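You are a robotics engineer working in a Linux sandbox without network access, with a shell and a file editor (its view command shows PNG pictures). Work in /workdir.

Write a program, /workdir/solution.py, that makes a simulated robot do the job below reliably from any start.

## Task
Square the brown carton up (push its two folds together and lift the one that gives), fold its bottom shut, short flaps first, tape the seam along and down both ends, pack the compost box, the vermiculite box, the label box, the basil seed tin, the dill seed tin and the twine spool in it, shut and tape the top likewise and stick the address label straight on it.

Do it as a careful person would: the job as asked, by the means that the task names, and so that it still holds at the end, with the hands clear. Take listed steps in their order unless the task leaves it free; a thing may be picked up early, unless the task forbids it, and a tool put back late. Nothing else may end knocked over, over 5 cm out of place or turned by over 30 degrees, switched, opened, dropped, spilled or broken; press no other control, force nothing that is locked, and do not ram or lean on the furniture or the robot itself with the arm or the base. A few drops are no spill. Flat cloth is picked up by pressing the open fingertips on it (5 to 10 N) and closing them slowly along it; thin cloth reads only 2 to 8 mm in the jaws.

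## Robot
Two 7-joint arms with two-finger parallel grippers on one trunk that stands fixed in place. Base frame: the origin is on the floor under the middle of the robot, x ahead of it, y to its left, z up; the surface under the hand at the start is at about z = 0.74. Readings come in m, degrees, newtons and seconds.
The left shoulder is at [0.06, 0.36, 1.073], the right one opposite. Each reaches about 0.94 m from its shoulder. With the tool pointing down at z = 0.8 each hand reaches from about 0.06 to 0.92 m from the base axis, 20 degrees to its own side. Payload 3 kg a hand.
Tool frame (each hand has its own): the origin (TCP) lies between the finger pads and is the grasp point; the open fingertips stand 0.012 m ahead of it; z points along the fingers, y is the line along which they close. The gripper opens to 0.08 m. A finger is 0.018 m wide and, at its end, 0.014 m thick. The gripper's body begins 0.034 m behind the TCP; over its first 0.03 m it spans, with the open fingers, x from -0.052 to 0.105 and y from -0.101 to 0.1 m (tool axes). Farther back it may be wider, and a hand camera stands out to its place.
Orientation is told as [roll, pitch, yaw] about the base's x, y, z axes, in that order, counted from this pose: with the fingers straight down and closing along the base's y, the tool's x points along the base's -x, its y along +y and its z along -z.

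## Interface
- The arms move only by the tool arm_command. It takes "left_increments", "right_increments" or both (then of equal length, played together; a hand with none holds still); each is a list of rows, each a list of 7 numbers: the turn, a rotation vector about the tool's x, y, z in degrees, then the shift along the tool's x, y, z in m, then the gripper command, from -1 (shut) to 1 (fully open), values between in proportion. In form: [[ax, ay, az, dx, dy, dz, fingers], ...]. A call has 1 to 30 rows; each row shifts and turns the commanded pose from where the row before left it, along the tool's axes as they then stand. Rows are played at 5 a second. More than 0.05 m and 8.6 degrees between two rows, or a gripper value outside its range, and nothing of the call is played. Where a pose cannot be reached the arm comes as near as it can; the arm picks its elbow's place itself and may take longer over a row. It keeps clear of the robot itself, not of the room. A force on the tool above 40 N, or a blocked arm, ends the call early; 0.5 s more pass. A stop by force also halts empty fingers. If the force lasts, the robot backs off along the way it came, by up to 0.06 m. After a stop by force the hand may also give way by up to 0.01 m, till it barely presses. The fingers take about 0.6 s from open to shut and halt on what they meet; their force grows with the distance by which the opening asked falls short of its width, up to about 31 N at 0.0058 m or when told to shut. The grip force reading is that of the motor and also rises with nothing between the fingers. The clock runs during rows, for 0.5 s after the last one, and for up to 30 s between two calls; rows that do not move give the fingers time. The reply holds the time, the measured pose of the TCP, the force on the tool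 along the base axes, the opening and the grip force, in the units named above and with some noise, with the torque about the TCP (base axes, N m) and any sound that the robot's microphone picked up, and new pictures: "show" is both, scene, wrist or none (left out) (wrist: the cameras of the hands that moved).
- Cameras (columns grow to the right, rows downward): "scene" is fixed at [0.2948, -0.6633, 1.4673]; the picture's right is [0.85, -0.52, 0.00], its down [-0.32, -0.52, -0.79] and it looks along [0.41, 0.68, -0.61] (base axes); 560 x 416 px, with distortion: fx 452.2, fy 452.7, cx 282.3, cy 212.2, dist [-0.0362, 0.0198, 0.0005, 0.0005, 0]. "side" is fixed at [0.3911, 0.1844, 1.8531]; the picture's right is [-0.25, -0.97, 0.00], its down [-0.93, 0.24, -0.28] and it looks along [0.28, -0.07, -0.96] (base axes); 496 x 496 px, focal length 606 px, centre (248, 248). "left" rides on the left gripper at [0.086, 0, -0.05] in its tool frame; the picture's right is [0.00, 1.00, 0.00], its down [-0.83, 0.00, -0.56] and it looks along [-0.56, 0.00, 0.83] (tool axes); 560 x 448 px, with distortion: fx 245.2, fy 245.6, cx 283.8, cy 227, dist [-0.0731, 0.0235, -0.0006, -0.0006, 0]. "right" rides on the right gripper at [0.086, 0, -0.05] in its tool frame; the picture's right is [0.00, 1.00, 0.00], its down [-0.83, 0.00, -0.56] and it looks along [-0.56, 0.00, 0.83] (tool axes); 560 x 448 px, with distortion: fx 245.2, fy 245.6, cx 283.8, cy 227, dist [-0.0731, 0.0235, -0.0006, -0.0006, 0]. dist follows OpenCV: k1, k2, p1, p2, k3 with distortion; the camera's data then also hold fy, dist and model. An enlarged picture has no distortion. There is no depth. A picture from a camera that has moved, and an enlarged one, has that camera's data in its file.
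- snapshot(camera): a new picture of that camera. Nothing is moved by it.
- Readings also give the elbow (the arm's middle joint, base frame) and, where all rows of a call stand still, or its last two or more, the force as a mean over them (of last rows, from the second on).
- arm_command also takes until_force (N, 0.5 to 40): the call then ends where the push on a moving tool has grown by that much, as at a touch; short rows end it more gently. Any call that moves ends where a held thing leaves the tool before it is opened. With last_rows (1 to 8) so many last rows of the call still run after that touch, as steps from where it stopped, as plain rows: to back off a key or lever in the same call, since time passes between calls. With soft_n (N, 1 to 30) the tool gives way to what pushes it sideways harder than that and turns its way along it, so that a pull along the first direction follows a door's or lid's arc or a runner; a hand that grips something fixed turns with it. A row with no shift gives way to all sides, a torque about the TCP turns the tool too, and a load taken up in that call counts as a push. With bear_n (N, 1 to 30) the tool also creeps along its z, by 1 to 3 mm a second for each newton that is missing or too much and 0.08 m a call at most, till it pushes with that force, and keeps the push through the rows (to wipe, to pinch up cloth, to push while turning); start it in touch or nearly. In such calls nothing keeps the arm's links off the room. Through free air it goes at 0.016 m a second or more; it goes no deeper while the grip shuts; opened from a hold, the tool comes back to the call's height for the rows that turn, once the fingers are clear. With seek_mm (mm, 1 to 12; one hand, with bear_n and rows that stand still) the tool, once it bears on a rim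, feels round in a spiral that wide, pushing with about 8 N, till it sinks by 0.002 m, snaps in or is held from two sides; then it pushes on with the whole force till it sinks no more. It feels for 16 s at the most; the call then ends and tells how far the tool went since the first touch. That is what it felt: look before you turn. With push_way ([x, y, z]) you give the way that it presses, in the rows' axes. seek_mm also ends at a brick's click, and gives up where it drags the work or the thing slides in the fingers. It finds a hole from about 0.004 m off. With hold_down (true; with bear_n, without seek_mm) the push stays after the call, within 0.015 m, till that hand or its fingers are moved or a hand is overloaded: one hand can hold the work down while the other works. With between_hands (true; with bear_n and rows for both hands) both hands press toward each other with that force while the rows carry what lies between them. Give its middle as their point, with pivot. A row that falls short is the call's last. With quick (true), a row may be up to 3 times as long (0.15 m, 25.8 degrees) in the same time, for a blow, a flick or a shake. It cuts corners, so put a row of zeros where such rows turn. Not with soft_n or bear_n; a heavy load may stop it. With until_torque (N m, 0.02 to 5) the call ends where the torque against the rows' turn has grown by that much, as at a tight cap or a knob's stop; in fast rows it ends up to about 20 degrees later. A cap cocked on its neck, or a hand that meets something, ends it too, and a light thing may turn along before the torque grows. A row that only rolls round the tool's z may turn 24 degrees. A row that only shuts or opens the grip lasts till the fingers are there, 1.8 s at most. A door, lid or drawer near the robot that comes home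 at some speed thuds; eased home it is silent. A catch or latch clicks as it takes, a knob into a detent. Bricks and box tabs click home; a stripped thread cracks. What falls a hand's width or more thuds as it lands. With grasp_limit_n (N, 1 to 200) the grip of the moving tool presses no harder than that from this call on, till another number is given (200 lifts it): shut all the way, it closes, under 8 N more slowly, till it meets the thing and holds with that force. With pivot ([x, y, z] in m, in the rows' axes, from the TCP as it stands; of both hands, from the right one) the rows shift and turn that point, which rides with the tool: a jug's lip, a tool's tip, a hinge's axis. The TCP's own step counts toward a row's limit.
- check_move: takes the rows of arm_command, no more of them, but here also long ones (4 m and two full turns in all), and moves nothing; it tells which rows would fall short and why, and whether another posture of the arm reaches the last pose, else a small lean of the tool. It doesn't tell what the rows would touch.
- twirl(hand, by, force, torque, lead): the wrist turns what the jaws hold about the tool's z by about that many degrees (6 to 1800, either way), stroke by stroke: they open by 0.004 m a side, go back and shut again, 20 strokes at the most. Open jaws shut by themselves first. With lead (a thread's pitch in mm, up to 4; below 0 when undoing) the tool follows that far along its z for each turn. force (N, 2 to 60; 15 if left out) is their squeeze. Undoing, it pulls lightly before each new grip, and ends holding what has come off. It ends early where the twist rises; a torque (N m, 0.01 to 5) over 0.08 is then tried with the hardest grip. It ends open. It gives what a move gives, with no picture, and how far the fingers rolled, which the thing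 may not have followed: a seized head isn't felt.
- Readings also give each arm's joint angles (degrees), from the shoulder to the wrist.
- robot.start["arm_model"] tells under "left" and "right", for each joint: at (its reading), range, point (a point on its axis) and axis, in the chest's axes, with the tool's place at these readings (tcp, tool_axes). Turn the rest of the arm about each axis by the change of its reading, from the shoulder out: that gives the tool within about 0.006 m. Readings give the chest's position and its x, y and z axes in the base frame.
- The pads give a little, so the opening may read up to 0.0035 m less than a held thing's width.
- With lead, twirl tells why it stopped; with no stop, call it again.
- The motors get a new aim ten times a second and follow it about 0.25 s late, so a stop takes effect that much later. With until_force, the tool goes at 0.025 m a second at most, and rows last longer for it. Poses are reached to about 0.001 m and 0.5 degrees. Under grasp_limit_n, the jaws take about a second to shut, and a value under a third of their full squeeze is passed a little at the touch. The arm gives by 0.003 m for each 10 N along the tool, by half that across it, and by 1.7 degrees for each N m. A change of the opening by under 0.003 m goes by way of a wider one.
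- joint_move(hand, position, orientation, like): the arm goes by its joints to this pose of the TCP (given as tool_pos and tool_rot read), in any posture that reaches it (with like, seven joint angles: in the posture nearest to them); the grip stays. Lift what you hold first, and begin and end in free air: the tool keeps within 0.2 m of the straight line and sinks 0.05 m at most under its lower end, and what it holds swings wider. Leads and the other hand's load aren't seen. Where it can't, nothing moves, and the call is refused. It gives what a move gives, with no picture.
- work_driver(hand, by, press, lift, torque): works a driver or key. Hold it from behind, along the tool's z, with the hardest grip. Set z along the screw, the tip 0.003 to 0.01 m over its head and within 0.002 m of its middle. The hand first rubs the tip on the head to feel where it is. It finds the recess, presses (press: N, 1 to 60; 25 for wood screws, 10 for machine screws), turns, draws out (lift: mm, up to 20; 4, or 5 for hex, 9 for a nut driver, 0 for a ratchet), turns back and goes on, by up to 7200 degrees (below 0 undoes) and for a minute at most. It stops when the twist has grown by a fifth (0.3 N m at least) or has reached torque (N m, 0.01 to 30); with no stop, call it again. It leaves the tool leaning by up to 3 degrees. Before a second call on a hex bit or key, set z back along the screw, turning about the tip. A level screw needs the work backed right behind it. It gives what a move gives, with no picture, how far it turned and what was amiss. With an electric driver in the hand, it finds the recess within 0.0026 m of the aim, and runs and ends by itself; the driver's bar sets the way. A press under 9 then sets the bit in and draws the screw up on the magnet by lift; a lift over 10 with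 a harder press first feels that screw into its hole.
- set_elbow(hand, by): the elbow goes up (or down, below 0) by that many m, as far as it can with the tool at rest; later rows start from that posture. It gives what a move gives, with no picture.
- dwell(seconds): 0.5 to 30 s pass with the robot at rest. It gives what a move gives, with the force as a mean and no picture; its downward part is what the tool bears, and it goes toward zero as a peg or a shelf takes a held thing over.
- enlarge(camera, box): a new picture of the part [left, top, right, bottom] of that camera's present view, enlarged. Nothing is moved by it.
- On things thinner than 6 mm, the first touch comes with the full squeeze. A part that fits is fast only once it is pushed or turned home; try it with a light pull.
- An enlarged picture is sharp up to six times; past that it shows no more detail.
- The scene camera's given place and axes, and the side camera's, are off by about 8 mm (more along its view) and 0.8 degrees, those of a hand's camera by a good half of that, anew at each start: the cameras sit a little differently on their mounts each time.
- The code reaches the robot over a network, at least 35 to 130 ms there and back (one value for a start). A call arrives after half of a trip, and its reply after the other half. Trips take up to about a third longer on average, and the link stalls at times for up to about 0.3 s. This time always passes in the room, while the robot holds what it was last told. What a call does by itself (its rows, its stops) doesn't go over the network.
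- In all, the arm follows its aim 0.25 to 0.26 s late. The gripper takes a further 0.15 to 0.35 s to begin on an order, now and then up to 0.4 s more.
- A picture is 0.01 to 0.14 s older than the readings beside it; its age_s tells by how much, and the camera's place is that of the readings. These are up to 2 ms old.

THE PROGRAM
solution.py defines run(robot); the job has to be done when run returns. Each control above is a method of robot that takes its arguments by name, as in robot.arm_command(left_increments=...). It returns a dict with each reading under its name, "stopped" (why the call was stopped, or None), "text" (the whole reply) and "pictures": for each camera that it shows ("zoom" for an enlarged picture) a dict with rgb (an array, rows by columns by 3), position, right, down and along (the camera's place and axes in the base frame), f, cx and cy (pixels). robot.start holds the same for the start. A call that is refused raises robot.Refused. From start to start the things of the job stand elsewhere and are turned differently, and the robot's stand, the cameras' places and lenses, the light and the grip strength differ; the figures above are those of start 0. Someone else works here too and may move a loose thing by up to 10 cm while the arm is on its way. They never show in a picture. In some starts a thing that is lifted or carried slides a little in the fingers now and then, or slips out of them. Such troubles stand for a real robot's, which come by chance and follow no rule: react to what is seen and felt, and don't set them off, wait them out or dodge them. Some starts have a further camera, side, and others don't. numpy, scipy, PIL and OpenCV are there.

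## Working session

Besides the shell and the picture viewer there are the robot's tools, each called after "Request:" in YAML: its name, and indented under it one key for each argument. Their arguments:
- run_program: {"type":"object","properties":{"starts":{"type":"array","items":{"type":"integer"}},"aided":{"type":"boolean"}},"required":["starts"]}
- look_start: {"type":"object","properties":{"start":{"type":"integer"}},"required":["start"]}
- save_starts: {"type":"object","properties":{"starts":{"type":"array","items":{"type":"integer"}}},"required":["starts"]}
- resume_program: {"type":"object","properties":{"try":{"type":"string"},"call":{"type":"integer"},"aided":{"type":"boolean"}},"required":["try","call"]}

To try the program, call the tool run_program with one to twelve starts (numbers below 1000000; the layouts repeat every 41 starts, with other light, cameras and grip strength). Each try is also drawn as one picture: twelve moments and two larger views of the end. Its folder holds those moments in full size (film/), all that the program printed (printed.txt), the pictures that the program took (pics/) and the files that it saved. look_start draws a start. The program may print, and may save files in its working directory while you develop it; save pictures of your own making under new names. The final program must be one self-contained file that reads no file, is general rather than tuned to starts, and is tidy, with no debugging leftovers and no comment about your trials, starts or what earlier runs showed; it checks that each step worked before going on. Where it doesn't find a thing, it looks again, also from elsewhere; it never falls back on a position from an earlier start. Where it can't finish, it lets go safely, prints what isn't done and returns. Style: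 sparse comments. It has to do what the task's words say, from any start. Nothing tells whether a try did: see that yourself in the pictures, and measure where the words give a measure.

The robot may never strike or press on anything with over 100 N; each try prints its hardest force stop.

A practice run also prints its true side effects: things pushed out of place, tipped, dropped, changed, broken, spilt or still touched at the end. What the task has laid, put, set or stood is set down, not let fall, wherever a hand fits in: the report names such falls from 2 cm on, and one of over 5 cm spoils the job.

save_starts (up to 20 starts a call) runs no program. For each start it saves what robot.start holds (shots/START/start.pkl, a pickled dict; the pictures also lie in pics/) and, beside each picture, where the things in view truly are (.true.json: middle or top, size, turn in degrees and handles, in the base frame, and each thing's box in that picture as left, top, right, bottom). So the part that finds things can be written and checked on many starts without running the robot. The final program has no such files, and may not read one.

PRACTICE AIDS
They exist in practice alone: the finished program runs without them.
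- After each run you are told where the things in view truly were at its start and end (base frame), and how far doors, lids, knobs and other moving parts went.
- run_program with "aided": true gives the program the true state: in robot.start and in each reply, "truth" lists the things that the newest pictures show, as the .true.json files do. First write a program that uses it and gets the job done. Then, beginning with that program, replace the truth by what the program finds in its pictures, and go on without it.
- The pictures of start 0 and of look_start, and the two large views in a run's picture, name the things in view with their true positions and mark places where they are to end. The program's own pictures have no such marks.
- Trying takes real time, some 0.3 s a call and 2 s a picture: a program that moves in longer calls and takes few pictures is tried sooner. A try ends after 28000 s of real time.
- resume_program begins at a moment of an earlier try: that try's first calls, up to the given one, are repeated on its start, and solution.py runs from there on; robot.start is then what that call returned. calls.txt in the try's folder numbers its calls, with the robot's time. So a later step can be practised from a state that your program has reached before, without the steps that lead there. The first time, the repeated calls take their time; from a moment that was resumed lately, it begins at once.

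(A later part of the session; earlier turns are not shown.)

```bash
cd /workdir; ls runs | tail -8; cat runs/062_start227/printed.txt | tail -20; wc -l src/*.py
```

```text
061_start214
061_start217
061_start221
061_start222
062_start224
062_start225
062_start226
062_start227
Trouble: stopped (right hand): the held thing left the tool.
Trouble: the fallen tape gun could not be laid ready.
Trouble: the fallen tape gun could not be laid ready.
Trouble: the fallen tape gun could not be laid ready.
Trouble: the fallen tape gun could not be laid ready.
Trouble: the fallen tape gun could not be laid ready.
Trouble: the fallen tape gun could not be laid ready.
Trouble: the fallen tape gun could not be laid ready.
Trouble: the fallen tape gun could not be laid ready.
Stopped: it did not work out. Not done: shut and tape its bottom, turn it over, pack the goods, shut and tape its top, stick the label on, put things back.
    74 src/a_geom.py
   388 src/b_arm.py
   364 src/c_see.py
   148 src/d_things.py
   145 src/e_plan.py
  1061 src/f_job.py
    97 src/z_dev.py
  2277 total
```

View /workdir/runs/062_start227/film.png

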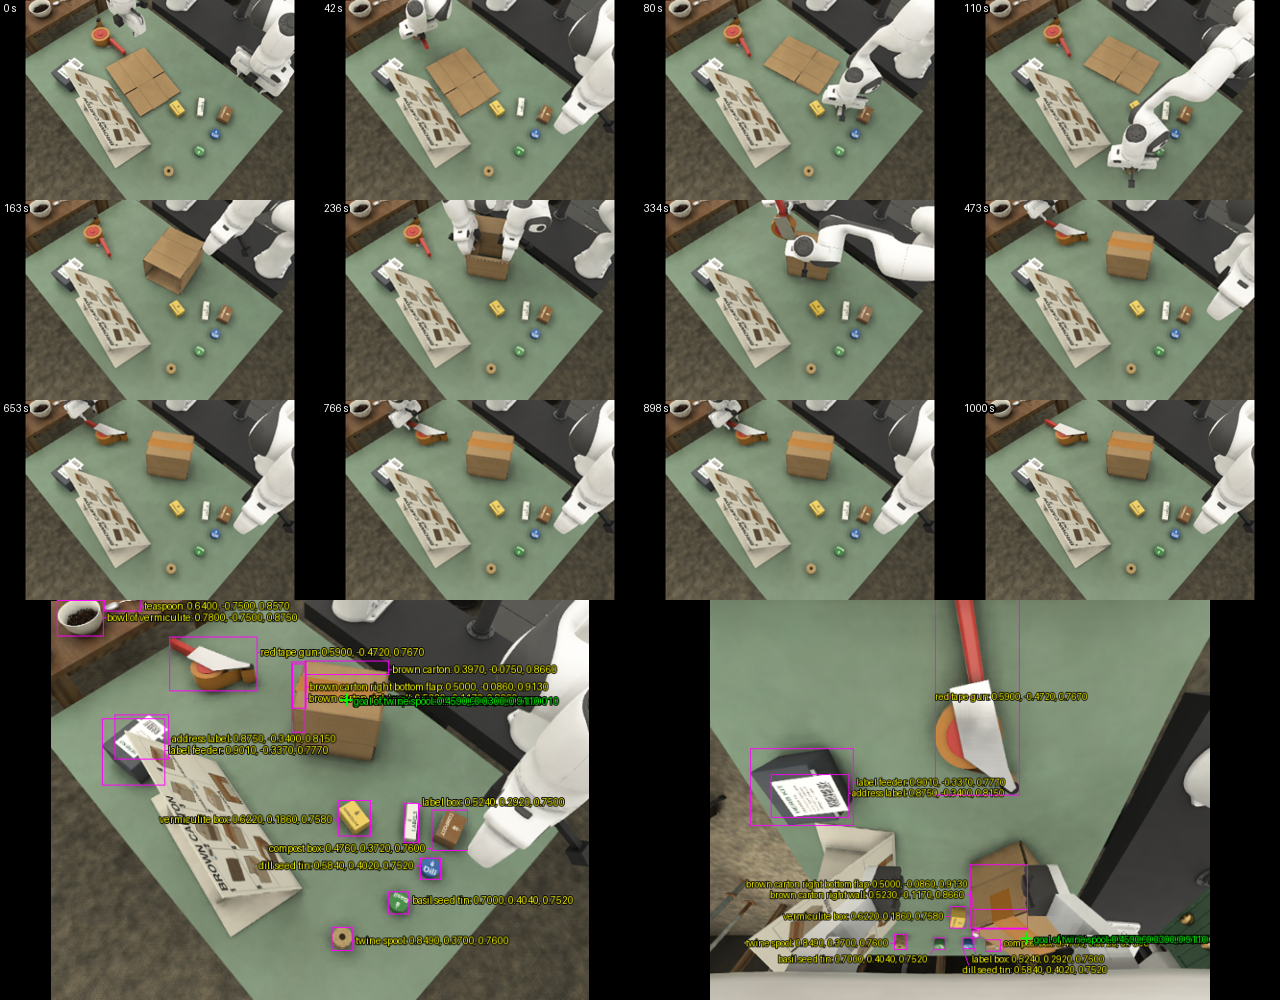

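```bash
cd /workdir; cat src/f_job.py
```

```text
# ---------------------------------------------------------------- hand poses at the carton

def on_flap(hinge, out, angle, radius, lean, inside=False):
    """Fingertips on a flap's outer or inner face, so far from its hinge."""
    R = leaning(out, lean)
    along = cos(angle) * Z - sin(angle) * out
    normal = (-1 if inside else 1) * (sin(angle) * Z + cos(angle) * out)
    if inside == (angle > -lean) and angle != -lean:
        edge = hinge + FLAP * along + (FLAP - radius) * R[:, 2]
        return outer_tip_at(edge, R, 0.03) if inside else inner_tip_at(edge + CARD * normal, R, 0.03)
    clear = 0.009 * abs(R[:, 0] @ normal) + (0 if inside else CARD)
    return hinge + radius * along + clear * normal - TIP * R[:, 2], R, 0.03


def folding(hinge, out, angle, radius, lean, aside=0):
    """The hand starts upright but for a tilt aside, which keeps its wrist off the other's."""
    p, R, gap = on_flap(hinge, out, angle, np.interp(angle, (-40, 0, 80), (0.058, 0.056, radius)),
                        np.interp(angle, (0, 45), (0, lean)))
    tilted = turn(-out, np.interp(angle, (5, 35), (aside, 0))) @ R
    return p + TIP * (R - tilted)[:, 2], tilted, gap


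def steps(start, end, by):
    return [*np.arange(start, end, by), end]


def gun_pose(roller, along, tilt):
    """The hand's pose with the roller at a point and the handle tilted from upright toward along."""
    handle, roll = sin(tilt) * along + cos(tilt) * Z, sin(tilt) * Z - cos(tilt) * along
    R = frame(np.cross(handle, roll) * cos(GUN_PITCH) - handle * sin(GUN_PITCH), -handle)
    return roller + GUN_GRIP * handle + 0.034 * roll, R


def seating(slip):
    """The gun's turn and shift in the tool frame, from its nod and sway (degrees) and its slide (mm) in the jaws."""
    return Rotation.from_rotvec(np.radians(slip[:2]) @ GUN_AXES[1:]).as_matrix(), slip[2] / 1000 * GUN_AXES[0]


def hub_slip(view):
    """How the held gun lies in the jaws, by the outline of its red hub; nan if that does not show."""
    red = view.tone[..., 0] + view.tone[..., 1]
    mask = cv2.morphologyEx((red > 0.7 * np.percentile(red[:250, :330], 75)).astype(np.uint8), cv2.MORPH_OPEN, np.ones((7, 7)))
    outlines = cv2.findContours(mask, cv2.RETR_EXTERNAL, cv2.CHAIN_APPROX_NONE)[0]
    outline = max(outlines, key=cv2.contourArea, default=np.zeros((0, 1, 2), int))[::4]
    outline = outline[view.clear[outline[:, 0, 1], outline[:, 0, 0]] > 0]
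    if len(outline) < 40:
        return np.full(3, np.nan)
    flat = cv2.undistortPoints((outline - view.middle) / view.focal, np.eye(3), vec(*view.lens))[:, 0]
    rays = np.c_[flat, np.ones(len(flat))] @ CAMERA_AXES.T

    def misses(slip):
        Q, shift = seating(slip)
        centre, normal = Q @ (vec(0.1036 - GUN_GRIP, 0.026, -0.021) @ GUN_AXES + shift) - CAMERA, Q @ GUN_AXES[2]
        return 1000 * (np.linalg.norm(rays * (centre @ normal / (rays @ normal))[:, None] - centre, axis=1) - 0.036)

    found = least_squares(misses, np.zeros(3), loss='cauchy')
    return found.x if np.median(np.abs(found.fun)) < 1 else np.full(3, np.nan)


def pinching(hand, tip, toward, dip):
    R = frame(toward * cos(dip) - Z * sin(dip), SIDE[hand] * np.cross(Z, toward))
    return tip - TIP * R[:, 2], R


# ---------------------------------------------------------------- the job

SURVEYS = [[((0.36, 0.25, 1.17), (0.62, 0.25), (0, 1)), ((0.5, 0.4, 1.17), (0.68, 0.22), (1, 1)),
            ((0.66, 0.46, 1.17), (0.62, 0.16), (1, 0)), ((0.72, 0.24, 1.17), (0.5, 0.2), (0, -1)),
            ((0.5, 0.24, 1.15), (0.46, 0.2), (1, -1))],
           [((0.4, 0.2, 1.16), (0.45, 0.42), (-1, 1)), ((0.6, 0.38, 1.16), (0.85, 0.4), (0, 1)),
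            ((0.62, 0.22, 1.17), (0.8, 0.1), (1, 1)), ((0.36, 0.3, 1.17), (0.38, 0.12), (1, 0))]]
RETRIES = 3
TAIL = 0.048


class Job:
    def __init__(self, robot):
        self.arms = Arms(robot)
        self.flat, self.gun, self.label, self.leaflet, self.goods = make_things()
        self.carton = Carton()
        self.bare = dict.fromkeys(HANDS)
        self.table = self.stand = self.front = self.held = None
        self.zones, self.packed, self.views, self.homes = [], [], [], {}
        self.slip = self.first_slip = np.zeros(3)
        self.holding = self.peeled = None
        self.taped = False

    # ------------------------------------------------------------ looking

    def view(self, hand):
        picture = self.arms.robot.snapshot(camera=hand)['pictures'][hand]
        view = View(picture, self.arms.mount[hand], self.arms.gap(hand), self.bare[hand])
        self.bare[hand] = view.bare
        return view

    def look(self, goals, work=None):
        self.arms.travel(goals, self.height(), work, hold=1)
        return [self.view(h) for h in goals]

    def height(self):
        """The height at which the fingers clear all that is within the arms' usual reach."""
        if self.crowded() or self.held and self.held[0] is self.leaflet:
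            return 1.09 if self.carton.pose is None else 1.135
        if self.carton.pose is None:
            return 0.92
        return max(1.0, placed(np.vstack(self.carton.bodies()), self.carton.pose)[:, 2].max() + 0.085)

    def crowded(self):
        return self.leaflet.pose is not None and apart(ground(STAND_ZONE, STANDS[-1]), self.leaflet.footprint()) < 0

    def rest(self, *hands, outward=10):
        self.arms.travel({h: home(h, outward) for h in hands}, self.height())
        for hand in hands:
            self.arms.unwind(hand, outward)

    def settle(self, hands):
        self.rest(*[h for h in hands if abs(self.arms.joints(h)[2]) > 60])

    def free_hands(self):
        return ['right'] if self.holding else [OTHER[self.peeled]] if self.peeled else HANDS

    def make_way(self, hand):
        if OTHER[hand] in self.free_hands() and self.arms.place(OTHER[hand])[1] * SIDE[hand] > -0.35:
            self.rest(OTHER[hand])

    def scan(self, poses):
        views = []
        for eye, target, right in poses:
            views += self.look({h: (*looking(vec(*eye) * (1, m, 1), vec(target[0], m * target[1], TABLE),
                                             vec(m * right[0], right[1], 0)), OPEN)
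                                for h, m in SIDE.items() if h in self.free_hands()})
        return views

    def box(self):
        return self.flat if self.carton.pose is None else self.carton

    def others(self, thing=None):
        things = [self.box(), self.gun, self.label, self.leaflet] + [g for g in self.goods if g not in self.packed]
        return [t for t in things if t is not thing and t.pose is not None]

    def survey(self):
        """Finds all things, and with them how the cameras sit on the hands."""
        things = [self.flat, self.gun, self.label, self.leaflet] + self.goods
        arms, flat, mounts, views = self.arms, self.flat, list(self.arms.mount.values()), []
        arms.go({h: [(level(p, max(1.12, p[2])), R)] for h, (p, R) in arms.aim.items()})
        for poses in SURVEYS:
            views += self.scan(poses)
            bare = bare_cells(views)
            self.table = bare[hull(bare), :2]
            for thing in things:
                if thing.pose is None and find(thing, views, self.table, taken=self.others(), tolerance=5):
                    if thing is flat:
                        fit([flat], views, (10, 5), mounts)
            fit([t for t in self.others() if t is not self.leaflet], views, (6, 4, 3), mounts)
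            missing = [t.name for t in things if t.pose is None]
            if not missing:
                break
        else:
            raise Failed('not found: ' + ', '.join(missing))
        before = flat.pose
        close = self.look({h: (flat.centre(0.14) + 0.13 * m * Y, leaning(m * Y, 0)) for h, m in SIDE.items()})
        fit([flat], close, (14, 10, 6))
        if agreement(flat, close, 8)[0] > 0.7 and not moved(flat, before):
            flat.pose = before
            fit([t for t in things if t is not self.leaflet], views + close, (10, 6, 4, 3), mounts)
        else:
            self.locate(flat, 'left')
        for hand in HANDS:
            arms.resync(hand)

    def overhead(self, hand, place, height):
        out = level(place - SHOULDER[hand], 0)
        eye = level(SHOULDER[hand] + unit(out) * np.clip(dist(out) - 0.1, 0.3, 0.58), height)
        return (*looking(eye, level(place, TABLE), np.cross(Z, out)), OPEN)

    def locate(self, thing, hand, views=None):
        """Finds a thing again: in the given pictures, else from above its last place, else from all round."""
        def spot(views, near, any_side=thing.fallen):
            if any_side:
                return find_fallen(thing, views, self.table, near, self.others(thing))
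            return (follow(thing, views) and (near is not None or not thing.sided)
                    or find(thing, views, self.table, near, self.others(thing)))

        if views and propped(thing.pose) and agreement(thing, views, 5)[0] > 0.6:
            return
        if thing is not self.leaflet:
            if views and spot(views, thing.pose, thing.fallen and thing in self.goods):
                return
            self.make_way(hand)
            if spot(self.look({hand: self.overhead(hand, thing.centre(), 1.16)}), thing.pose):
                return
        if not any(spot(self.scan(poses), None) for poses in SURVEYS):
            raise Failed(f'the {thing.name} is not to be found')

    def measure(self):
        """Looks at the carton from both sides; returns its middle, its axis and its cross axis."""
        carton, middle = self.carton, self.frame()[0]
        views = self.look({h: (*looking(level(middle + 0.29 * SIDE[h] * Y, max(1.14, middle[2] + 0.33)),
                                        middle + 0.05 * Z, SIDE[h] * X), OPEN) for h in self.free_hands()})
        expected = carton.pose
        if carton.middle == HALF_WIDTH:
            guesses = [np.r_[expected[:3], skew, expected[4:]] for skew in (20, 40, 55, 70, 85)]
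        else:
            guesses = [np.r_[expected[:6], long, long] for long in (-73, -35, 0, 25, 50, 90)]
        for carton.pose in [expected] + guesses:
            if follow(carton, views) or find(carton, views, self.table, expected, self.others(carton), 2.5):
                break
        else:
            carton.pose = expected
            raise Failed('the carton is not as it should be')
        self.views = views
        self.rest(*[h for h in self.free_hands() if not self.arms.untwist(h)])
        astray = dist(carton.pose[:2], self.stand[:2]) + abs(carton.pose[2] - self.stand[2]) / 400
        if astray > 0.03 and carton.middle != HALF_WIDTH and self.free_hands() == HANDS:
            self.tumble(0, carton.middle, (0, 0.02))
            self.measure()
        return self.frame()

    # ------------------------------------------------------------ handling things

    def choose(self, thing, place=None, packing=False, hands=None, least=6):
        """The best hand and grasp for a thing at a place, or None; for packing, with the open carton standing by."""
        special = {self.gun: gun_grasps(self.gun), self.leaflet: LEAFLET_GRASPS}
        grasps = special.get(thing) or good_grasps(thing, packing)
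        others = self.others(thing)
        if packing and self.box() is self.flat:
            others[0] = Carton()
            others[0].expect(self.stand, self.stand[2], HALF_HEIGHT, 0, -80)
        hands = hands or ([self.label_hand()] if thing is self.leaflet else self.free_hands())
        return best_grasp(thing.pose if place is None else place, grasps, walls(others), hands, least)

    def serves(self, thing, place, least=14):
        """Whether the job can go on with the thing at that place."""
        if thing is self.leaflet:
            poses = hand_pose(self.gun.pose, GUN_GRASP), (*self.label_end(-0.05, 0.06), 0.03), (*self.label_end(0, 0), 0.03)
            return min(room(pose, walls([thing], place)) for pose in poses) > 0.015
        if thing is self.gun:
            return bearing(place - SHOULDER['right']) < 22 and self.choose(thing, place, hands=['right'])
        return self.choose(thing, place, True, HANDS, least)

    def approach(self, thing, touches, above, path=()):
        """Brings the hands over a thing and looks; False if it is no longer where that was planned for."""
        planned = thing.pose
        self.settle(touches)
        goals = {h: shifted(hand_pose(planned, t), (above - t.spot[2]) * Z) for h, t in touches.items()}
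        work = {h: [hand_pose(p, t) for p in (planned, *path)] for h, t in touches.items()}
        work = {h: way + [shifted(way[-1], (0.2 if thing is self.gun else 0.07) * Z)] for h, way in work.items()}
        if thing is self.leaflet:
            self.locate(thing, None)
            self.rest(*HANDS)
        else:
            self.locate(thing, next(iter(touches)), self.look(goals, work))
        if moved(thing, planned):
            return False
        if not all(self.arms.arrived(h, goal) for h, goal in goals.items()):
            self.arms.travel(goals, self.height(), work)
        return True

    def take(self, thing, hand, grasp):
        arms = self.arms
        self.make_way(hand)
        above = 0.1 if thing is self.gun else max(0.07, grasp.spot[2] + 0.04 + 0.02 * (thing is self.leaflet))
        if not self.approach(thing, {hand: grasp}, above):
            return False
        pose = hand_pose(thing.pose, grasp)
        arms.move(hand, shifted(pose, (above - 0.015 - grasp.spot[2]) * Z))
        if not arms.move(hand, pose, until_force=6):
            arms.squeeze(hand, GENTLE if thing in self.goods else UNLIMITED)
            askew = propped(thing.pose) * 0.012
            if -0.007 < arms.gap(hand) - grasp.width < 0.003 + askew:
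                self.homes.setdefault(thing, thing.pose)
                thing.sided = False  # from here on it is known which end is which
                if thing is self.gun:
                    grasp = grasp._replace(cant=grasp.cant * (arms.gap(hand) > grasp.width + 0.003))
                    thing.pose, self.first_slip = thing.pose[:3], np.zeros(3) if askew else hub_slip(self.view(hand))
                self.held, self.slip = (thing, hand, grasp), np.zeros(3)
                arms.shift(hand, 0.02 * Z, 0.07 * Z, step=0.025, hold=1)
                self.check_hold()
                return True
            arms.release(hand, grasp.opening)
        arms.shift(hand, 0.07 * Z, step=0.025)
        return False

    def gripping(self):
        _, hand, grasp = self.held
        return self.arms.opening[hand] == SHUT and self.arms.gap(hand) > grasp.width - 0.009

    def check_hold(self):
        if not self.gripping():
            raise Failed(f'the {self.held[0].name} slipped out of the fingers')

    def check_seat(self):
        """Notes how the gun has turned and slid in the jaws since it was gripped."""
        self.check_hold()
        slip = hub_slip(self.view(self.held[1])) - np.nan_to_num(self.first_slip)
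        if np.isfinite(slip).all():
            self.slip = slip
< truncated lines 300-762 >
...h, tilt)], work, wrist_over)
            if arms.joints('right')[4] < -100:
                break
        else:
            raise Failed('the right wrist did not turn over')
        self.check_seat()
        if np.abs(self.slip / (14, 6, 22)).max() > 1:
            raise Failed('the tape gun has slid in the jaws')
        roll(first, (-0.04, high, -25), (-0.028, -TAIL, -45), step=0.02, hold=2)
        first = first - u * meet(at(first, -0.012, -TAIL, -45), -u)
        roll(first, (-0.005, -TAIL, -45), step=0.003, hold=3)
        roll(first, (-0.005, -0.004, -45), step=0.005, hold=2)
        roll(first, (-0.008, 0.003, -45), (-0.009, 0.01, -38), (-0.005, 0.017, -26), (0.004, 0.019, -15),
             (0.011, 0.018, -15), (0.011, 0.013, -15), step=0.004, sweep=3)
        arms.press('right', arms.aim['right'], 6, 4)
        arms.press('right', shifted(arms.aim['right'], -0.054 * u), 6, 2, step=0.004)
        if 'rip' not in arms.heard or 'snap' in arms.heard:
            raise Failed('the tape did not take on the flaps')
        if self.holding == 'seam':
            self.hold_aside()
        up = arms.place('right')[2] - at(first, 0, 0, -15)[0][2]
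        for ahead, tilt in ((-0.127, -8), (-0.097, 2), (-0.067, 14), (-0.037, 26), (-0.007, 38)):
            arms.press('right', at(last, ahead, up, tilt), 6, 3, step=0.006, sweep=2)
            self.check_hold()
            if not arms.arrived('right', at(last, ahead, 0.012, tilt), 0.014):
                raise Failed('the roller did not follow the seam')
            up = arms.place('right')[2] - at(last, 0, 0, tilt)[0][2]
        last = last + (up - 0.011) * Z
        roll(last, (0.004, 0.01, 44), (0.016, 0.007, 54), (0.023, -0.004, 65), step=0.004, sweep=2.5, hold=1)
        last = last + u * meet(at(last, 0.012, -0.004, 65), u)
        roll(last, (0.007, -0.008, 65), (0.006, -0.014, 65), (0.006, -TAIL, 65), step=0.004, hold=2)
        for ahead, tilt in ((0.011, 50), (0.01, 41), (0.011, 36), (0.012, 31)):
            if 'snap' in roll(last, (ahead, -TAIL, tilt), step=0.006, sweep=2, hold=2):
                break
        self.taped = True
        roll(last, (0.035, -TAIL, 41), step=0.01)
        self.release_flaps()
        arms.move('right', at(last, 0.035, 0.03, 41), gun_pose(top + 0.07 * Z - 0.03 * w, -u, 10), step=0.03)

    def hold_aside(self):
        """Once the tape holds the flaps, the left hand leaves the seam and steadies the carton from its side."""
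        arms, (middle, u, w) = self.arms, self.frame()
        R, spot = leaning(w, 35), middle + HALF_HEIGHT * Z + 0.066 * w
        self.holding = None
        arms.shift('left', 0.02 * Z, step=0.005)
        arms.shift('left', 0.06 * Z - 0.05 * u)
        arms.steer('left', [(outer_tip_at(spot + 0.07 * Z + 0.08 * w - 0.15 * u, R)[0], leaning(unit(w - u), 35)),
                            outer_tip_at(spot + 0.06 * Z + 0.05 * w, R)], [outer_tip_at(spot, R)], elbow_out)
        arms.move('left', outer_tip_at(spot + 0.006 * Z, R))
        self.hold_flaps(spot, R, 16, 'side')

    def release_flaps(self):
        if self.holding == 'seam':  # with no tape on them they spring up
            self.carton.pose[4:] = (55, 55, 30, 30) if self.packed else (87, 87, 48, 48)
        self.holding = None
        self.arms.shift('left', 0.03 * Z, step=0.01)
        self.arms.shift('left', 0.12 * Z + 0.06 * self.frame()[2])
        self.rest('left')

    def tape_contrast(self):
        """The least difference in colour between the seam's line and the card beside it, on top and on both ends."""
        middle, u, w = self.frame()
        top = middle + HALF_HEIGHT * Z
        spots = [(top + a * u, Z) for a in np.linspace(-0.09, 0.09, 7)]
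        spots += [(top + k * HALF_LENGTH * u - down * Z, k * u) for k in (1, -1) for down in (0.012, 0.028)]
        shown = []
        for spot, normal in spots:
            found = [view.sample(view.tone[..., 1] - view.tone[..., 0], spot + np.outer((-0.05, -0.007, 0.007, 0.05), w))[0]
                     for view in self.views if unit(view.eye - spot) @ normal > 0.15]
            shown.append(max([abs(v[1:3].mean() - v[::3].mean()) for v in found], default=1))
        return min(shown)

    # ------------------------------------------------------------ packing

    def open_top(self):
        if max(self.carton.pose[6:]) > -58:
            self.splay(True, -135)

    def pack(self):
        self.open_top()
        if max(self.carton.pose[4:6]) > 14:
            self.splay(False, -28)
        for good in self.goods:
            for _ in range(2 * RETRIES):
                if good not in self.packed:
                    self.pack_one(good)
            if good not in self.packed:
                raise Failed(f'the {good.name} could not be packed')
        self.measure()

    def pack_one(self, good):
        arms = self.arms
        choice = self.choose(good, packing=True)
        if choice is None:
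            self.put_aside(good)
            return
        hand, grasp = choice
        if not self.take(good, hand, grasp):
            return
        middle, u, w = self.frame()
        spot, R = middle + good.slot[0] * u + good.slot[1] * w, leaning(-np.sign(good.slot[0]) * u, 0)
        entry = spot + (np.clip(good.slot[0], -0.032, 0.032) - good.slot[0]) * u  # clear of the short flaps' edges
        rim = middle[2] + LONG_HINGE
        arms.travel({hand: (level(entry, self.height()), R)}, self.height(), {hand: [(level(spot, rim - 0.04), R)]})
        arms.move(hand, (level(entry, rim + 0.06), R))
        arms.move(hand, (level(entry, rim + 0.024), R), (level(spot, rim + 0.008), R), step=0.009)
        if arms.touch(hand, (level(spot, rim - 0.037), R), -0.008 * Z, 7) < -0.025:
            raise Failed(f'something is in the way of the {good.name}')
        self.check_hold()
        arms.release(hand, grasp.width + 0.006)
        self.packed.append(good)
        self.held = None
        arms.move(hand, (level(spot, rim + 0.008), R), (level(entry, rim + 0.06), R), (level(entry, self.height()), R))

    # ------------------------------------------------------------ label

    def label_hand(self):
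        return 'left' if self.label.pose[1] > 0 else 'right'

    def label_end(self, ahead, up):
        axis = self.label.axis()
        return pinching(self.label_hand(), self.label.centre(0.08 + up) + (ahead - 0.043) * axis, axis, 45)

    def peel_label(self):
        """Pinches the label's overhanging end and draws it off its liner."""
        arms, hand, end = self.arms, self.label_hand(), self.label_end
        self.rest(OTHER[hand])
        self.locate(self.label, hand, self.look({hand: (*end(-0.05, 0.06), 0.03)}, {hand: [end(0, 0), end(0, 0.145)]}))
        arms.travel({hand: (*end(-0.04, 0.002), 0.03)}, arms.place(hand)[2] - 0.01)
        arms.move(hand, end(0, 0.002), step=0.01, hold=1)
        arms.move(hand, (*end(0, -0.003), SHUT), hold=5)
        self.peeled = hand
        arms.move(hand, end(0, 0.01), end(0.005, 0.035), end(0.01, 0.065), end(0, 0.105), end(-0.04, 0.145), step=0.01, hold=1)
        if coloured([self.view(hand)], placed(grid(0, 0.05, -0.03, 0.03, 0.075), self.label.pose), WHITE) > 0.45:
            self.peeled = None
            raise Failed('the label stayed on its feeder')

    def make_room(self):
        """Sets the finished carton aside where the leaflet, if that was moved, has to go back."""
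        if self.leaflet in self.homes:
            zone = self.leaflet.footprint(self.homes[self.leaflet] + 0.02 * X)
            self.stand = self.free_place(self.carton, vec(0.6, 0.03, -90), [zone], 0.04, lambda place: True)
            self.measure()

    def stick_label(self):
        """Lowers the hanging label onto the front flap, far end first, and presses it down."""
        if not self.peeled:
            self.make_room()
            self.peel_label()
        arms, hand, other, (middle, u, w) = self.arms, self.peeled, OTHER[self.peeled], self.measure()
        spot = middle + (HALF_HEIGHT - 0.0005) * Z + 0.036 * np.sign(self.front @ w) * w
        u = -SIDE[hand] * u

        def lowering(angle):
            dip = max(angle, 45)
            free = 0.105 * (1 - math.radians(dip - angle) ** 2 / 10)
            return pinching(hand, spot - 0.057 * u + free * (cos(angle) * u + sin(angle) * Z), -u, dip)

        def dab(ahead, up):
            return outer_tip_at(spot - ahead * u + up * Z, leaning(-u, 22), 0.03)

        def press_on(ahead, force):
            arms.move(other, dab(ahead, -0.003), step=0.005)
            arms.press(other, arms.aim[other], force, 5)

        arms.travel({other: shifted(dab(0.2, 0.06), 0.16 * SIDE[other] * w)}, self.height(), {other: [dab(0.047, 0), dab(-0.05, 0)]})
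        arms.travel({hand: pinching(hand, spot - 0.057 * u + 0.14 * Z, -u, 90)}, TABLE + 0.24,
                    {hand: [lowering(75), lowering(45), lowering(14)]}, hold=4)
        arms.move(hand, shifted(lowering(75), 0.02 * Z), step=0.01, hold=2)
        arms.move(hand, lowering(75), step=0.004, hold=2)
        arms.move(hand, *map(lowering, steps(70, 14, -5)), hold=2)
        arms.move(other, dab(0.08, 0.03), dab(0.045, 0.008), step=0.02)
        press_on(0.045, 7)
        arms.grip(hand, 0.012, 5)
        self.peeled = None
        arms.shift(hand, 0.04 * u, step=0.004)
        arms.shift(hand, 0.1 * Z + 0.14 * u)
        for ahead in (0.025, 0.005, -0.015, -0.035, -0.05):
            arms.move(other, *arms.by(other, 0.02 * Z), dab(ahead, 0.01))
            press_on(ahead, 5)
        arms.shift(other, 0.03 * Z)
        self.measure()
        if coloured(self.views, placed(grid(-0.05, 0.05, -0.03, 0.03, spot[2] - TABLE), (*spot[:2], bearing(u))), WHITE) < 0.35:
            arms.grip(hand, SHUT, 5)  # its glue keeps it on the finger, where it can be pinched again
            self.peeled = hand
            raise Failed('the label is not on the carton')

    # ------------------------------------------------------------ the whole

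    def steps(self):
        return [('find the things', self.survey), ('square the carton', self.square_up),
                ('stand it on end', self.stand_up), ('shut and tape its bottom', lambda: self.seal(self.shut_bottom)),
                ('turn it over', self.turn_over), ('pack the goods', self.pack),
                ('shut and tape its top', lambda: self.seal(self.shut_top)), ('stick the label on', self.stick_label),
                ('put things back', self.put_back)]

    def look_for_dropped(self):
        """A good that was lost over the open carton and is not on the table has fallen in."""
        (thing, hand, grasp), self.held = self.held, None
        where, thing.fallen = self.arms.place(hand), thing is not self.leaflet
        self.arms.release(hand, OPEN)
        if dist(where[:2], hand_pose(thing.pose, grasp)[0][:2]) > 0.05:
            thing.pose = vec(*where[:2], thing.pose[2])
        try:
            self.locate(thing, hand)
        except Failed:
            if not (thing in self.goods and self.carton.middle == HALF_HEIGHT and dist(where[:2], self.carton.pose[:2]) < 0.15):
                raise
            self.packed.append(thing)

    def pass_gun(self):
        """Hangs the held gun nose down between the hands, and the other hand takes it from its other side."""
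        arms, (gun, giver, _), height = self.arms, self.held, self.height() + 0.14
        taker = OTHER[giver]

        def at(hand, out):
            place = vec(0.56, SIDE[hand] * (0.003 + out), height + GUN_REGRIP * (hand == giver))
            return place, leaning(SIDE[hand] * Y, 90 - GUN_PITCH)

        self.rest(*HANDS)
        arms.fly({giver: [at(giver, 0.25), at(giver, 0)], taker: [(*at(taker, 0.25), GUN_GRASP.opening), at(taker, 0.15)]},
                 {taker: [at(taker, 0)]})
        arms.move(taker, at(taker, 0.04))
        if self.gripping() and not arms.move(taker, at(taker, 0), until_force=6):
            arms.squeeze(taker, UNLIMITED)
            if abs(arms.gap(taker) - GUN_GRASP.width) < 0.004:
                self.held, self.first_slip = (gun, taker, GUN_GRASP), np.zeros(3)
                gun.lay(False)
        free = OTHER[self.held[1]]
        arms.release(free, GUN_GRASP.opening)
        for hand in (free, OTHER[free]):
            arms.move(hand, at(hand, 0.25))
            self.rest(hand)
        self.check_hold()

    def recover_gun(self):
        """Turns the fallen gun over if need be, and leaves it where the right hand can take it."""
        gun = self.gun
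        self.locate(gun, self.free_hands()[0 if gun.pose[1] > 0 else -1])
        for _ in range(2 * RETRIES):
            if not gun.overturned and not propped(gun.pose) and self.serves(gun, gun.pose):
                gun.fallen = False
                return
            if self.holding and (gun.overturned or not self.choose(gun)):
                self.release_flaps()
                self.measure()
            choice = self.choose(gun)
            if not (gun.overturned and choice):
                self.put_aside(gun)
            elif self.take(gun, *choice):
                self.pass_gun()
                self.put_down(gun.pose, 0.03, 'right' if self.held[1] == 'left' else None)
        raise Failed('the fallen tape gun could not be laid ready')

    def let_go(self):
        """After a mishap: lifts the hands, and sets down or looks for what was held."""
        arms = self.arms
        with contextlib.suppress(Failed):  # the loss of a thing may stop the move after it, too
            arms.shift(self.free_hands()[0], 0 * Z)
        for hand in self.free_hands():
            arms.resync(hand)
            push = arms.force(hand)
            arms.shift(hand, 0.008 * unit(push) * (dist(push) > 5) + 0.01 * Z, 0.1 * Z, step=0.02)
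        if self.holding == 'side':
            self.release_flaps()
        if self.held:
            if self.gripping():
                self.put_down(self.held[0].pose, 0, self.held[1])
            else:
                self.look_for_dropped()
        self.rest(*self.free_hands())

    def attempt(self, step):
        for tries in range(3 * RETRIES):
            try:
                if tries:
                    self.let_go()
                    if self.carton.pose is not None and not self.holding:
                        self.measure()
                    if self.gun.fallen:
                        self.recover_gun()
                return step()
            except Failed as trouble:
                print(f'Trouble: {trouble}.')
        raise Failed('it did not work out')


def run(robot):
    job = Job(robot)
    steps = job.steps()
    for k, (_, step) in enumerate(steps):
        try:
            job.attempt(step)
        except Exception as trouble:
            print(f'Stopped: {trouble}. Not done: ' + ', '.join(name for name, _ in steps[k:]) + '.')
            job.holding = None
                job.let_go()
            return
    print('The carton is packed, taped and labelled.')
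```

```bash
cd /workdir; grep -n "left the tool" runs/062_start227/calls.txt | head; sed -n 1,3p runs/062_start227/calls.txt | cut -c1-200; awk 'NR>=255 && NR<=330' runs/062_start227/calls.txt | cut -c1-170; ls runs/062_start227/pics | grep png | tail -60 | tr '\n' ' '
```

```text
1 1.0 s arm_command
2 2.9 s arm_command
3 3.0 s snapshot
255 495.4 s arm_command
256 495.4 s snapshot
257 499.3 s arm_command
258 499.3 s snapshot
259 500.2 s arm_command
260 503.7 s arm_command
261 504.9 s arm_command
262 507.7 s arm_command
263 507.7 s snapshot
264 508.6 s arm_command
265 512.0 s arm_command
266 513.2 s arm_command
267 516.0 s arm_command
268 516.0 s snapshot
269 516.9 s arm_command
270 520.4 s arm_command
271 521.5 s arm_command
272 524.3 s arm_command
273 524.4 s snapshot
274 525.3 s arm_command
275 528.8 s arm_command
276 530.0 s arm_command
277 532.7 s arm_command
278 532.8 s snapshot
279 533.6 s arm_command
280 537.2 s arm_command
281 538.3 s arm_command
282 541.1 s arm_command
283 541.2 s snapshot
284 542.1 s arm_command
285 545.5 s arm_command
286 546.6 s arm_command
287 547.4 s arm_command
288 549.2 s arm_command
289 550.9 s arm_command
290 556.5 s arm_command
291 557.9 s joint_move
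292 560.5 s arm_command
293 560.5 s snapshot
294 560.6 s snapshot
295 561.9 s joint_move
296 564.9 s arm_command
297 566.9 s joint_move
298 570.5 s arm_command
299 570.6 s snapshot
300 574.5 s arm_command
301 574.5 s snapshot
302 575.4 s arm_command
303 578.7 s arm_command
304 579.9 s arm_command
305 582.6 s arm_command
306 582.7 s snapshot
307 583.7 s arm_command
308 587.2 s arm_command
309 588.4 s arm_command
310 591.2 s arm_command
311 591.3 s snapshot
312 592.1 s arm_command
313 595.7 s arm_command
314 596.9 s arm_command
315 599.6 s arm_command
316 599.7 s snapshot
317 600.6 s arm_command
318 604.1 s arm_command
319 605.3 s arm_command
320 608.1 s arm_command
321 608.1 s snapshot
322 609.1 s arm_command
323 612.7 s arm_command
324 613.9 s arm_command
325 616.7 s arm_command
326 616.8 s snapshot
327 617.6 s arm_command
328 619.6 s arm_command
329 620.8 s arm_command
330 621.6 s arm_command
299_right.png 304_right.png 309_right.png 314_right.png 320_right.png 325_right.png 336_left.png 337_right.png 342_right.png 344_right.png 349_right.png 355_right.png 360_right.png 365_right.png 370_right.png 381_left.png 382_right.png 387_right.png 389_right.png 395_right.png 400_right.png 405_right.png 410_right.png 416_right.png 426_left.png 427_right.png 432_right.png 434_right.png 440_right.png 445_right.png 450_right.png 455_right.png 460_right.png 471_left.png 472_right.png 477_right.png 479_right.png 484_right.png 490_right.png 495_right.png 500_right.png 505_right.png 516_left.png 517_right.png 522_right.png 524_right.png 529_right.png 534_right.png 539_right.png 545_right.png 550_right.png 560_left.png 561_right.png 566_right.png 568_right.png 574_right.png 579_right.png 584_right.png 589_right.png 594_right.png 
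```

```bash
cd /workdir; sed -n 296,470p src/f_job.py
```

```text
        self.check_hold()
        slip = hub_slip(self.view(self.held[1])) - np.nan_to_num(self.first_slip)
        if np.isfinite(slip).all():
            self.slip = slip

    def seated(self, pose):
        Q, shift = seating(self.slip)
        return pose[0] - pose[1] @ shift, pose[1] @ Q.T

    def set_down(self, place):
        arms, (thing, hand, grasp) = self.arms, self.held
        down = self.seated(hand_pose(place, grasp))
        if thing is self.gun and arms.axes(hand)[2, 2] > -0.7 and not thing.fallen:
            middle, u, _ = self.frame()
            arms.steer(hand, [gun_pose(middle + 0.21 * u + 0.16 * Z, -u, -10), home(hand, 0, 0.68)])
        arms.travel({hand: shifted(down, 0.06 * Z)}, self.height(), {hand: [down]})
        if thing is self.gun:
            self.check_seat()
            down = self.seated(hand_pose(place, grasp))
        arms.move(hand, shifted(down, 0.025 * Z), step=0.02, hold=1)
        if arms.touch(hand, down, -0.006 * Z, 4) < -0.018:
            raise Failed(f'something is in the way of the {thing.name}')
        self.check_hold()
        arms.release(hand, grasp.opening)
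        thing.pose, self.held = place, None
        arms.shift(hand, 0.02 * Z, 0.07 * Z, hold=1)
        self.locate(thing, hand, [self.view(hand)])

    def free_place(self, thing, near, zones, spacing, suits, spins=(0,)):
        """The pose nearest to the given one that keeps off the zones and other things, and suits."""
        shapes = [t.footprint() for t in self.others(thing)]
        inset = min(0.045, depth_in(self.table, thing.footprint(self.homes.get(thing))).min() - 0.001)
        offsets = np.vstack([grid(-0.45, 0.66, -0.69, 0.69, spin, 0.015).reshape(-1, 3) for spin in spins])
        places = near + offsets[np.argsort(np.hypot(*offsets.T[:2]) + np.abs(offsets[:, 2]) / 600)]
        inside = (depth_in(self.table, places) > 0.01) & (np.max([depth_in(s, places) for s in zones + shapes], 0) < 0)
        for spacing, inset in ((spacing, inset), (min(spacing, 0.012), inset - np.ptp(thing.bodies()[0]) / 7)):
            for place in places[inside]:
                shape = thing.footprint(place)
                if (depth_in(self.table, shape).min() > inset and all(apart(shape, zone) > 0.02 for zone in zones)
                        and all(apart(shape, s) > spacing for s in shapes) and suits(place)):
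                    return place
        raise Failed(f'there is no free place for the {thing.name}')

    def put_down(self, near, spacing, then=None):
        """Sets the held thing down where it serves the job or, if a hand is named, where that one can take it."""
        thing, hand, grasp = self.held
        obstacles = walls(self.others(thing))

        def suits(place):
            least = 6 if dist(place, self.homes[thing]) < 0.04 else 8 if thing is self.leaflet else 14
            return (best_grasp(place, [grasp], obstacles, [hand], least)
                    and (self.choose(thing, place, hands=[then], least=least) if then else self.serves(thing, place)))

        most = thing.period // 2 if thing.fallen else min(thing.period, 90)
        self.set_down(self.free_place(thing, near, self.zones, spacing, suits, range(-most, most + 1, 15)))

    def put_aside(self, thing):
        choice = thing is self.gun and self.choose(thing, hands=['right']) or self.choose(thing)
        if choice is None:
            self.draw_out(thing)
        elif self.take(thing, *choice):
            self.put_down(thing.pose, 0.03, 'right' if thing is self.gun and choice[0] == 'left' else None)

    def drag(self, thing, touches, path):
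        """Slides a thing along a path under the fingertips."""
        arms, sink = self.arms, {}
        arms.go({h: [shifted(hand_pose(thing.pose, t), 0.009 * Z)] for h, t in touches.items()})
        for hand, touch in touches.items():
            pose = hand_pose(thing.pose, touch)
            arms.touch(hand, pose, -0.01 * Z, 4)
            sink[hand] = (arms.place(hand) - pose[0]) * Z - 0.0025 * Z
        if thing is self.flat:
            arms.go({h: [shifted(hand_pose(p, t), sink[h]) for p in path] for h, t in touches.items()}, step=0.02, sweep=5)
        else:
            for shift in (0 * Z, level(path[-1] - thing.pose[:3], 0)):
                arms.press(hand, shifted(arms.aim[hand], shift), 12 if thing is self.gun else 5, 4, step=0.01)
        arms.go({h: arms.by(h, 0.02 * Z, (0.11 if thing is self.flat else 0.06) * Z) for h in touches}, hold=1)
        thing.pose = path[-1]
        self.locate(thing, next(iter(touches)), [self.view(h) for h in touches])

    def draw_out(self, thing):
        """Slides a thing that no hand can grip where it lies to where one can."""
        others = self.others(thing)
        touches = touches_on(GUN_HUB, 0.03) if thing is self.gun else touches_on(thing.parts[0].max(0) * Z, 0.002)
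        choice = thing is not self.leaflet and best_grasp(thing.pose, touches, walls(others))
        if not choice:
            raise Failed(f'no hand gets at the {thing.name}')
        hand, touch = choice

        def suits(place):
            path = np.linspace(thing.pose[:3], place, 8)[1:]
            return (all(apart(thing.footprint(p), t.footprint()) > 0.003 for p in path for t in others)
                    and self.choose(thing, place, least=10)
                    and all(best_grasp(p, [touch], walls(others), [hand]) for p in path))

        self.make_way(hand)
        if self.approach(thing, {hand: touch._replace(opening=0.06)}, touch.spot[2] + 0.06):
            self.homes.setdefault(thing, thing.pose)
            self.drag(thing, {hand: touch}, [self.free_place(thing, thing.pose[:3], [], 0.015, suits)])

    def clear_zones(self, things):
        """Puts aside what lies in the zones or would be out of reach later on."""
        for _ in range(16):
            blocking = [t for t in things if min(apart(zone, t.footprint()) for zone in self.zones) < 0.01
                        or not self.serves(t, t.pose, 6)]
            if not blocking:
                return
            self.put_aside(next(filter(self.choose, blocking), blocking[0]))
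        raise Failed('the work place could not be cleared')

    def put_back(self):
        self.zones = []
        for thing, place in reversed([item for item in self.homes.items() if item[0] not in self.packed]):
            hand = 'left' if place[1] > 0 else 'right'
            for _ in range(RETRIES + 1):
                choice = moved(thing, place, 0.032, 20) and (self.choose(thing, hands=[hand]) or self.choose(thing, least=2))
                if choice and self.take(thing, *choice):
                    self.put_down(place, 0.006 if choice[0] == hand else 0.04, hand)
            if moved(thing, place, 0.045, 28):
                raise Failed(f'the {thing.name} is not back in its place')
        self.rest(*HANDS)

    # ------------------------------------------------------------ squaring

    def bring_flat(self):
        """Clears a work place and slides the flat carton there."""
        flat, loose = self.flat, [self.gun] + self.goods
        for _ in range(RETRIES + 2):
            if self.crowded():
                self.zones = [ground(ARMS_ZONE, (0, 0, 0))]
                self.put_aside(self.leaflet)
                continue
            stuck = [t for t in loose if not self.choose(t)]
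            self.stand, goal, lag, swept, needed = plan_work(flat, loose, stuck, [self.label, self.leaflet], self.table)
            self.zones = swept + needed
            for thing in loose * 2:
                if min(apart(zone, thing.footprint()) for zone in swept) < 0.01:
                    self.put_aside(thing)
            touches, free = flat_touches(flat.pose, goal), min(apart(zone, t.footprint()) for zone in swept for t in loose)
            if free > 0.009 and self.approach(flat, touches, 0.12, drag_path(flat.pose, goal, lag)):
                self.drag(flat, touches, drag_path(flat.pose, goal, lag))
                if not moved(flat, goal, 0.02, 8):
                    self.zones = needed
                    self.clear_zones(loose)
                    return
        raise Failed('the flat carton did not slide to the work place')

    def wall_pusher(self, crease, u):
        """The pose of the hand that raises the end wall, by that wall's angle."""
        near = min((np.cross(Z, u), np.cross(u, Z)), key=lambda v: v[0])

        def pose(angle):
            squeeze = np.interp(angle, (2.3, 3, 5, 10, 20, 40, 75), (0.004, 0.008, 0.011, 0.011, 0.008, 0.003, 0))
            lean = np.interp(angle, (10, 55, 68, 95, 110), (20, 20, 7, 7, 0))
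            z, across = -Z * cos(lean) - u * sin(lean), u * cos(lean) - Z * sin(lean)
            fold = crease + 0.1495 * (cos(angle) * u + sin(angle) * Z)
            if angle < 68:
                inset = np.interp(angle, (10, 30), (0, 0.003))
                p = fold + (CARD * sin(angle) - squeeze) * u - 0.02 * across - (TIP - inset) * z
            else:
                sink = np.interp(angle, (68, 79, 100, 120), (0, 0.005, 0.005, 0.0008))
                p = fold + (CARD - squeeze - 0.04 * cos(lean)) * u + (CARD - sink) * Z + 0.02 * across - TIP * z
            return p, frame(z, near), 0.04

        return pose

    def fold_hands(self, u):
        """The hand at the fold that stays down, and the one at the fold that gives."""
        return HANDS if u[1] < 0 else HANDS[::-1]

    def feel_folds(self):
        """Sets the fingertips against both folds of the flat carton; returns where the lower one is."""
        arms, c, u = self.arms, self.flat.centre(), self.flat.axis()
        still, mover = self.fold_hands(u)
        push = self.wall_pusher(c + 0.0295 * u + CARD * Z, u)
```

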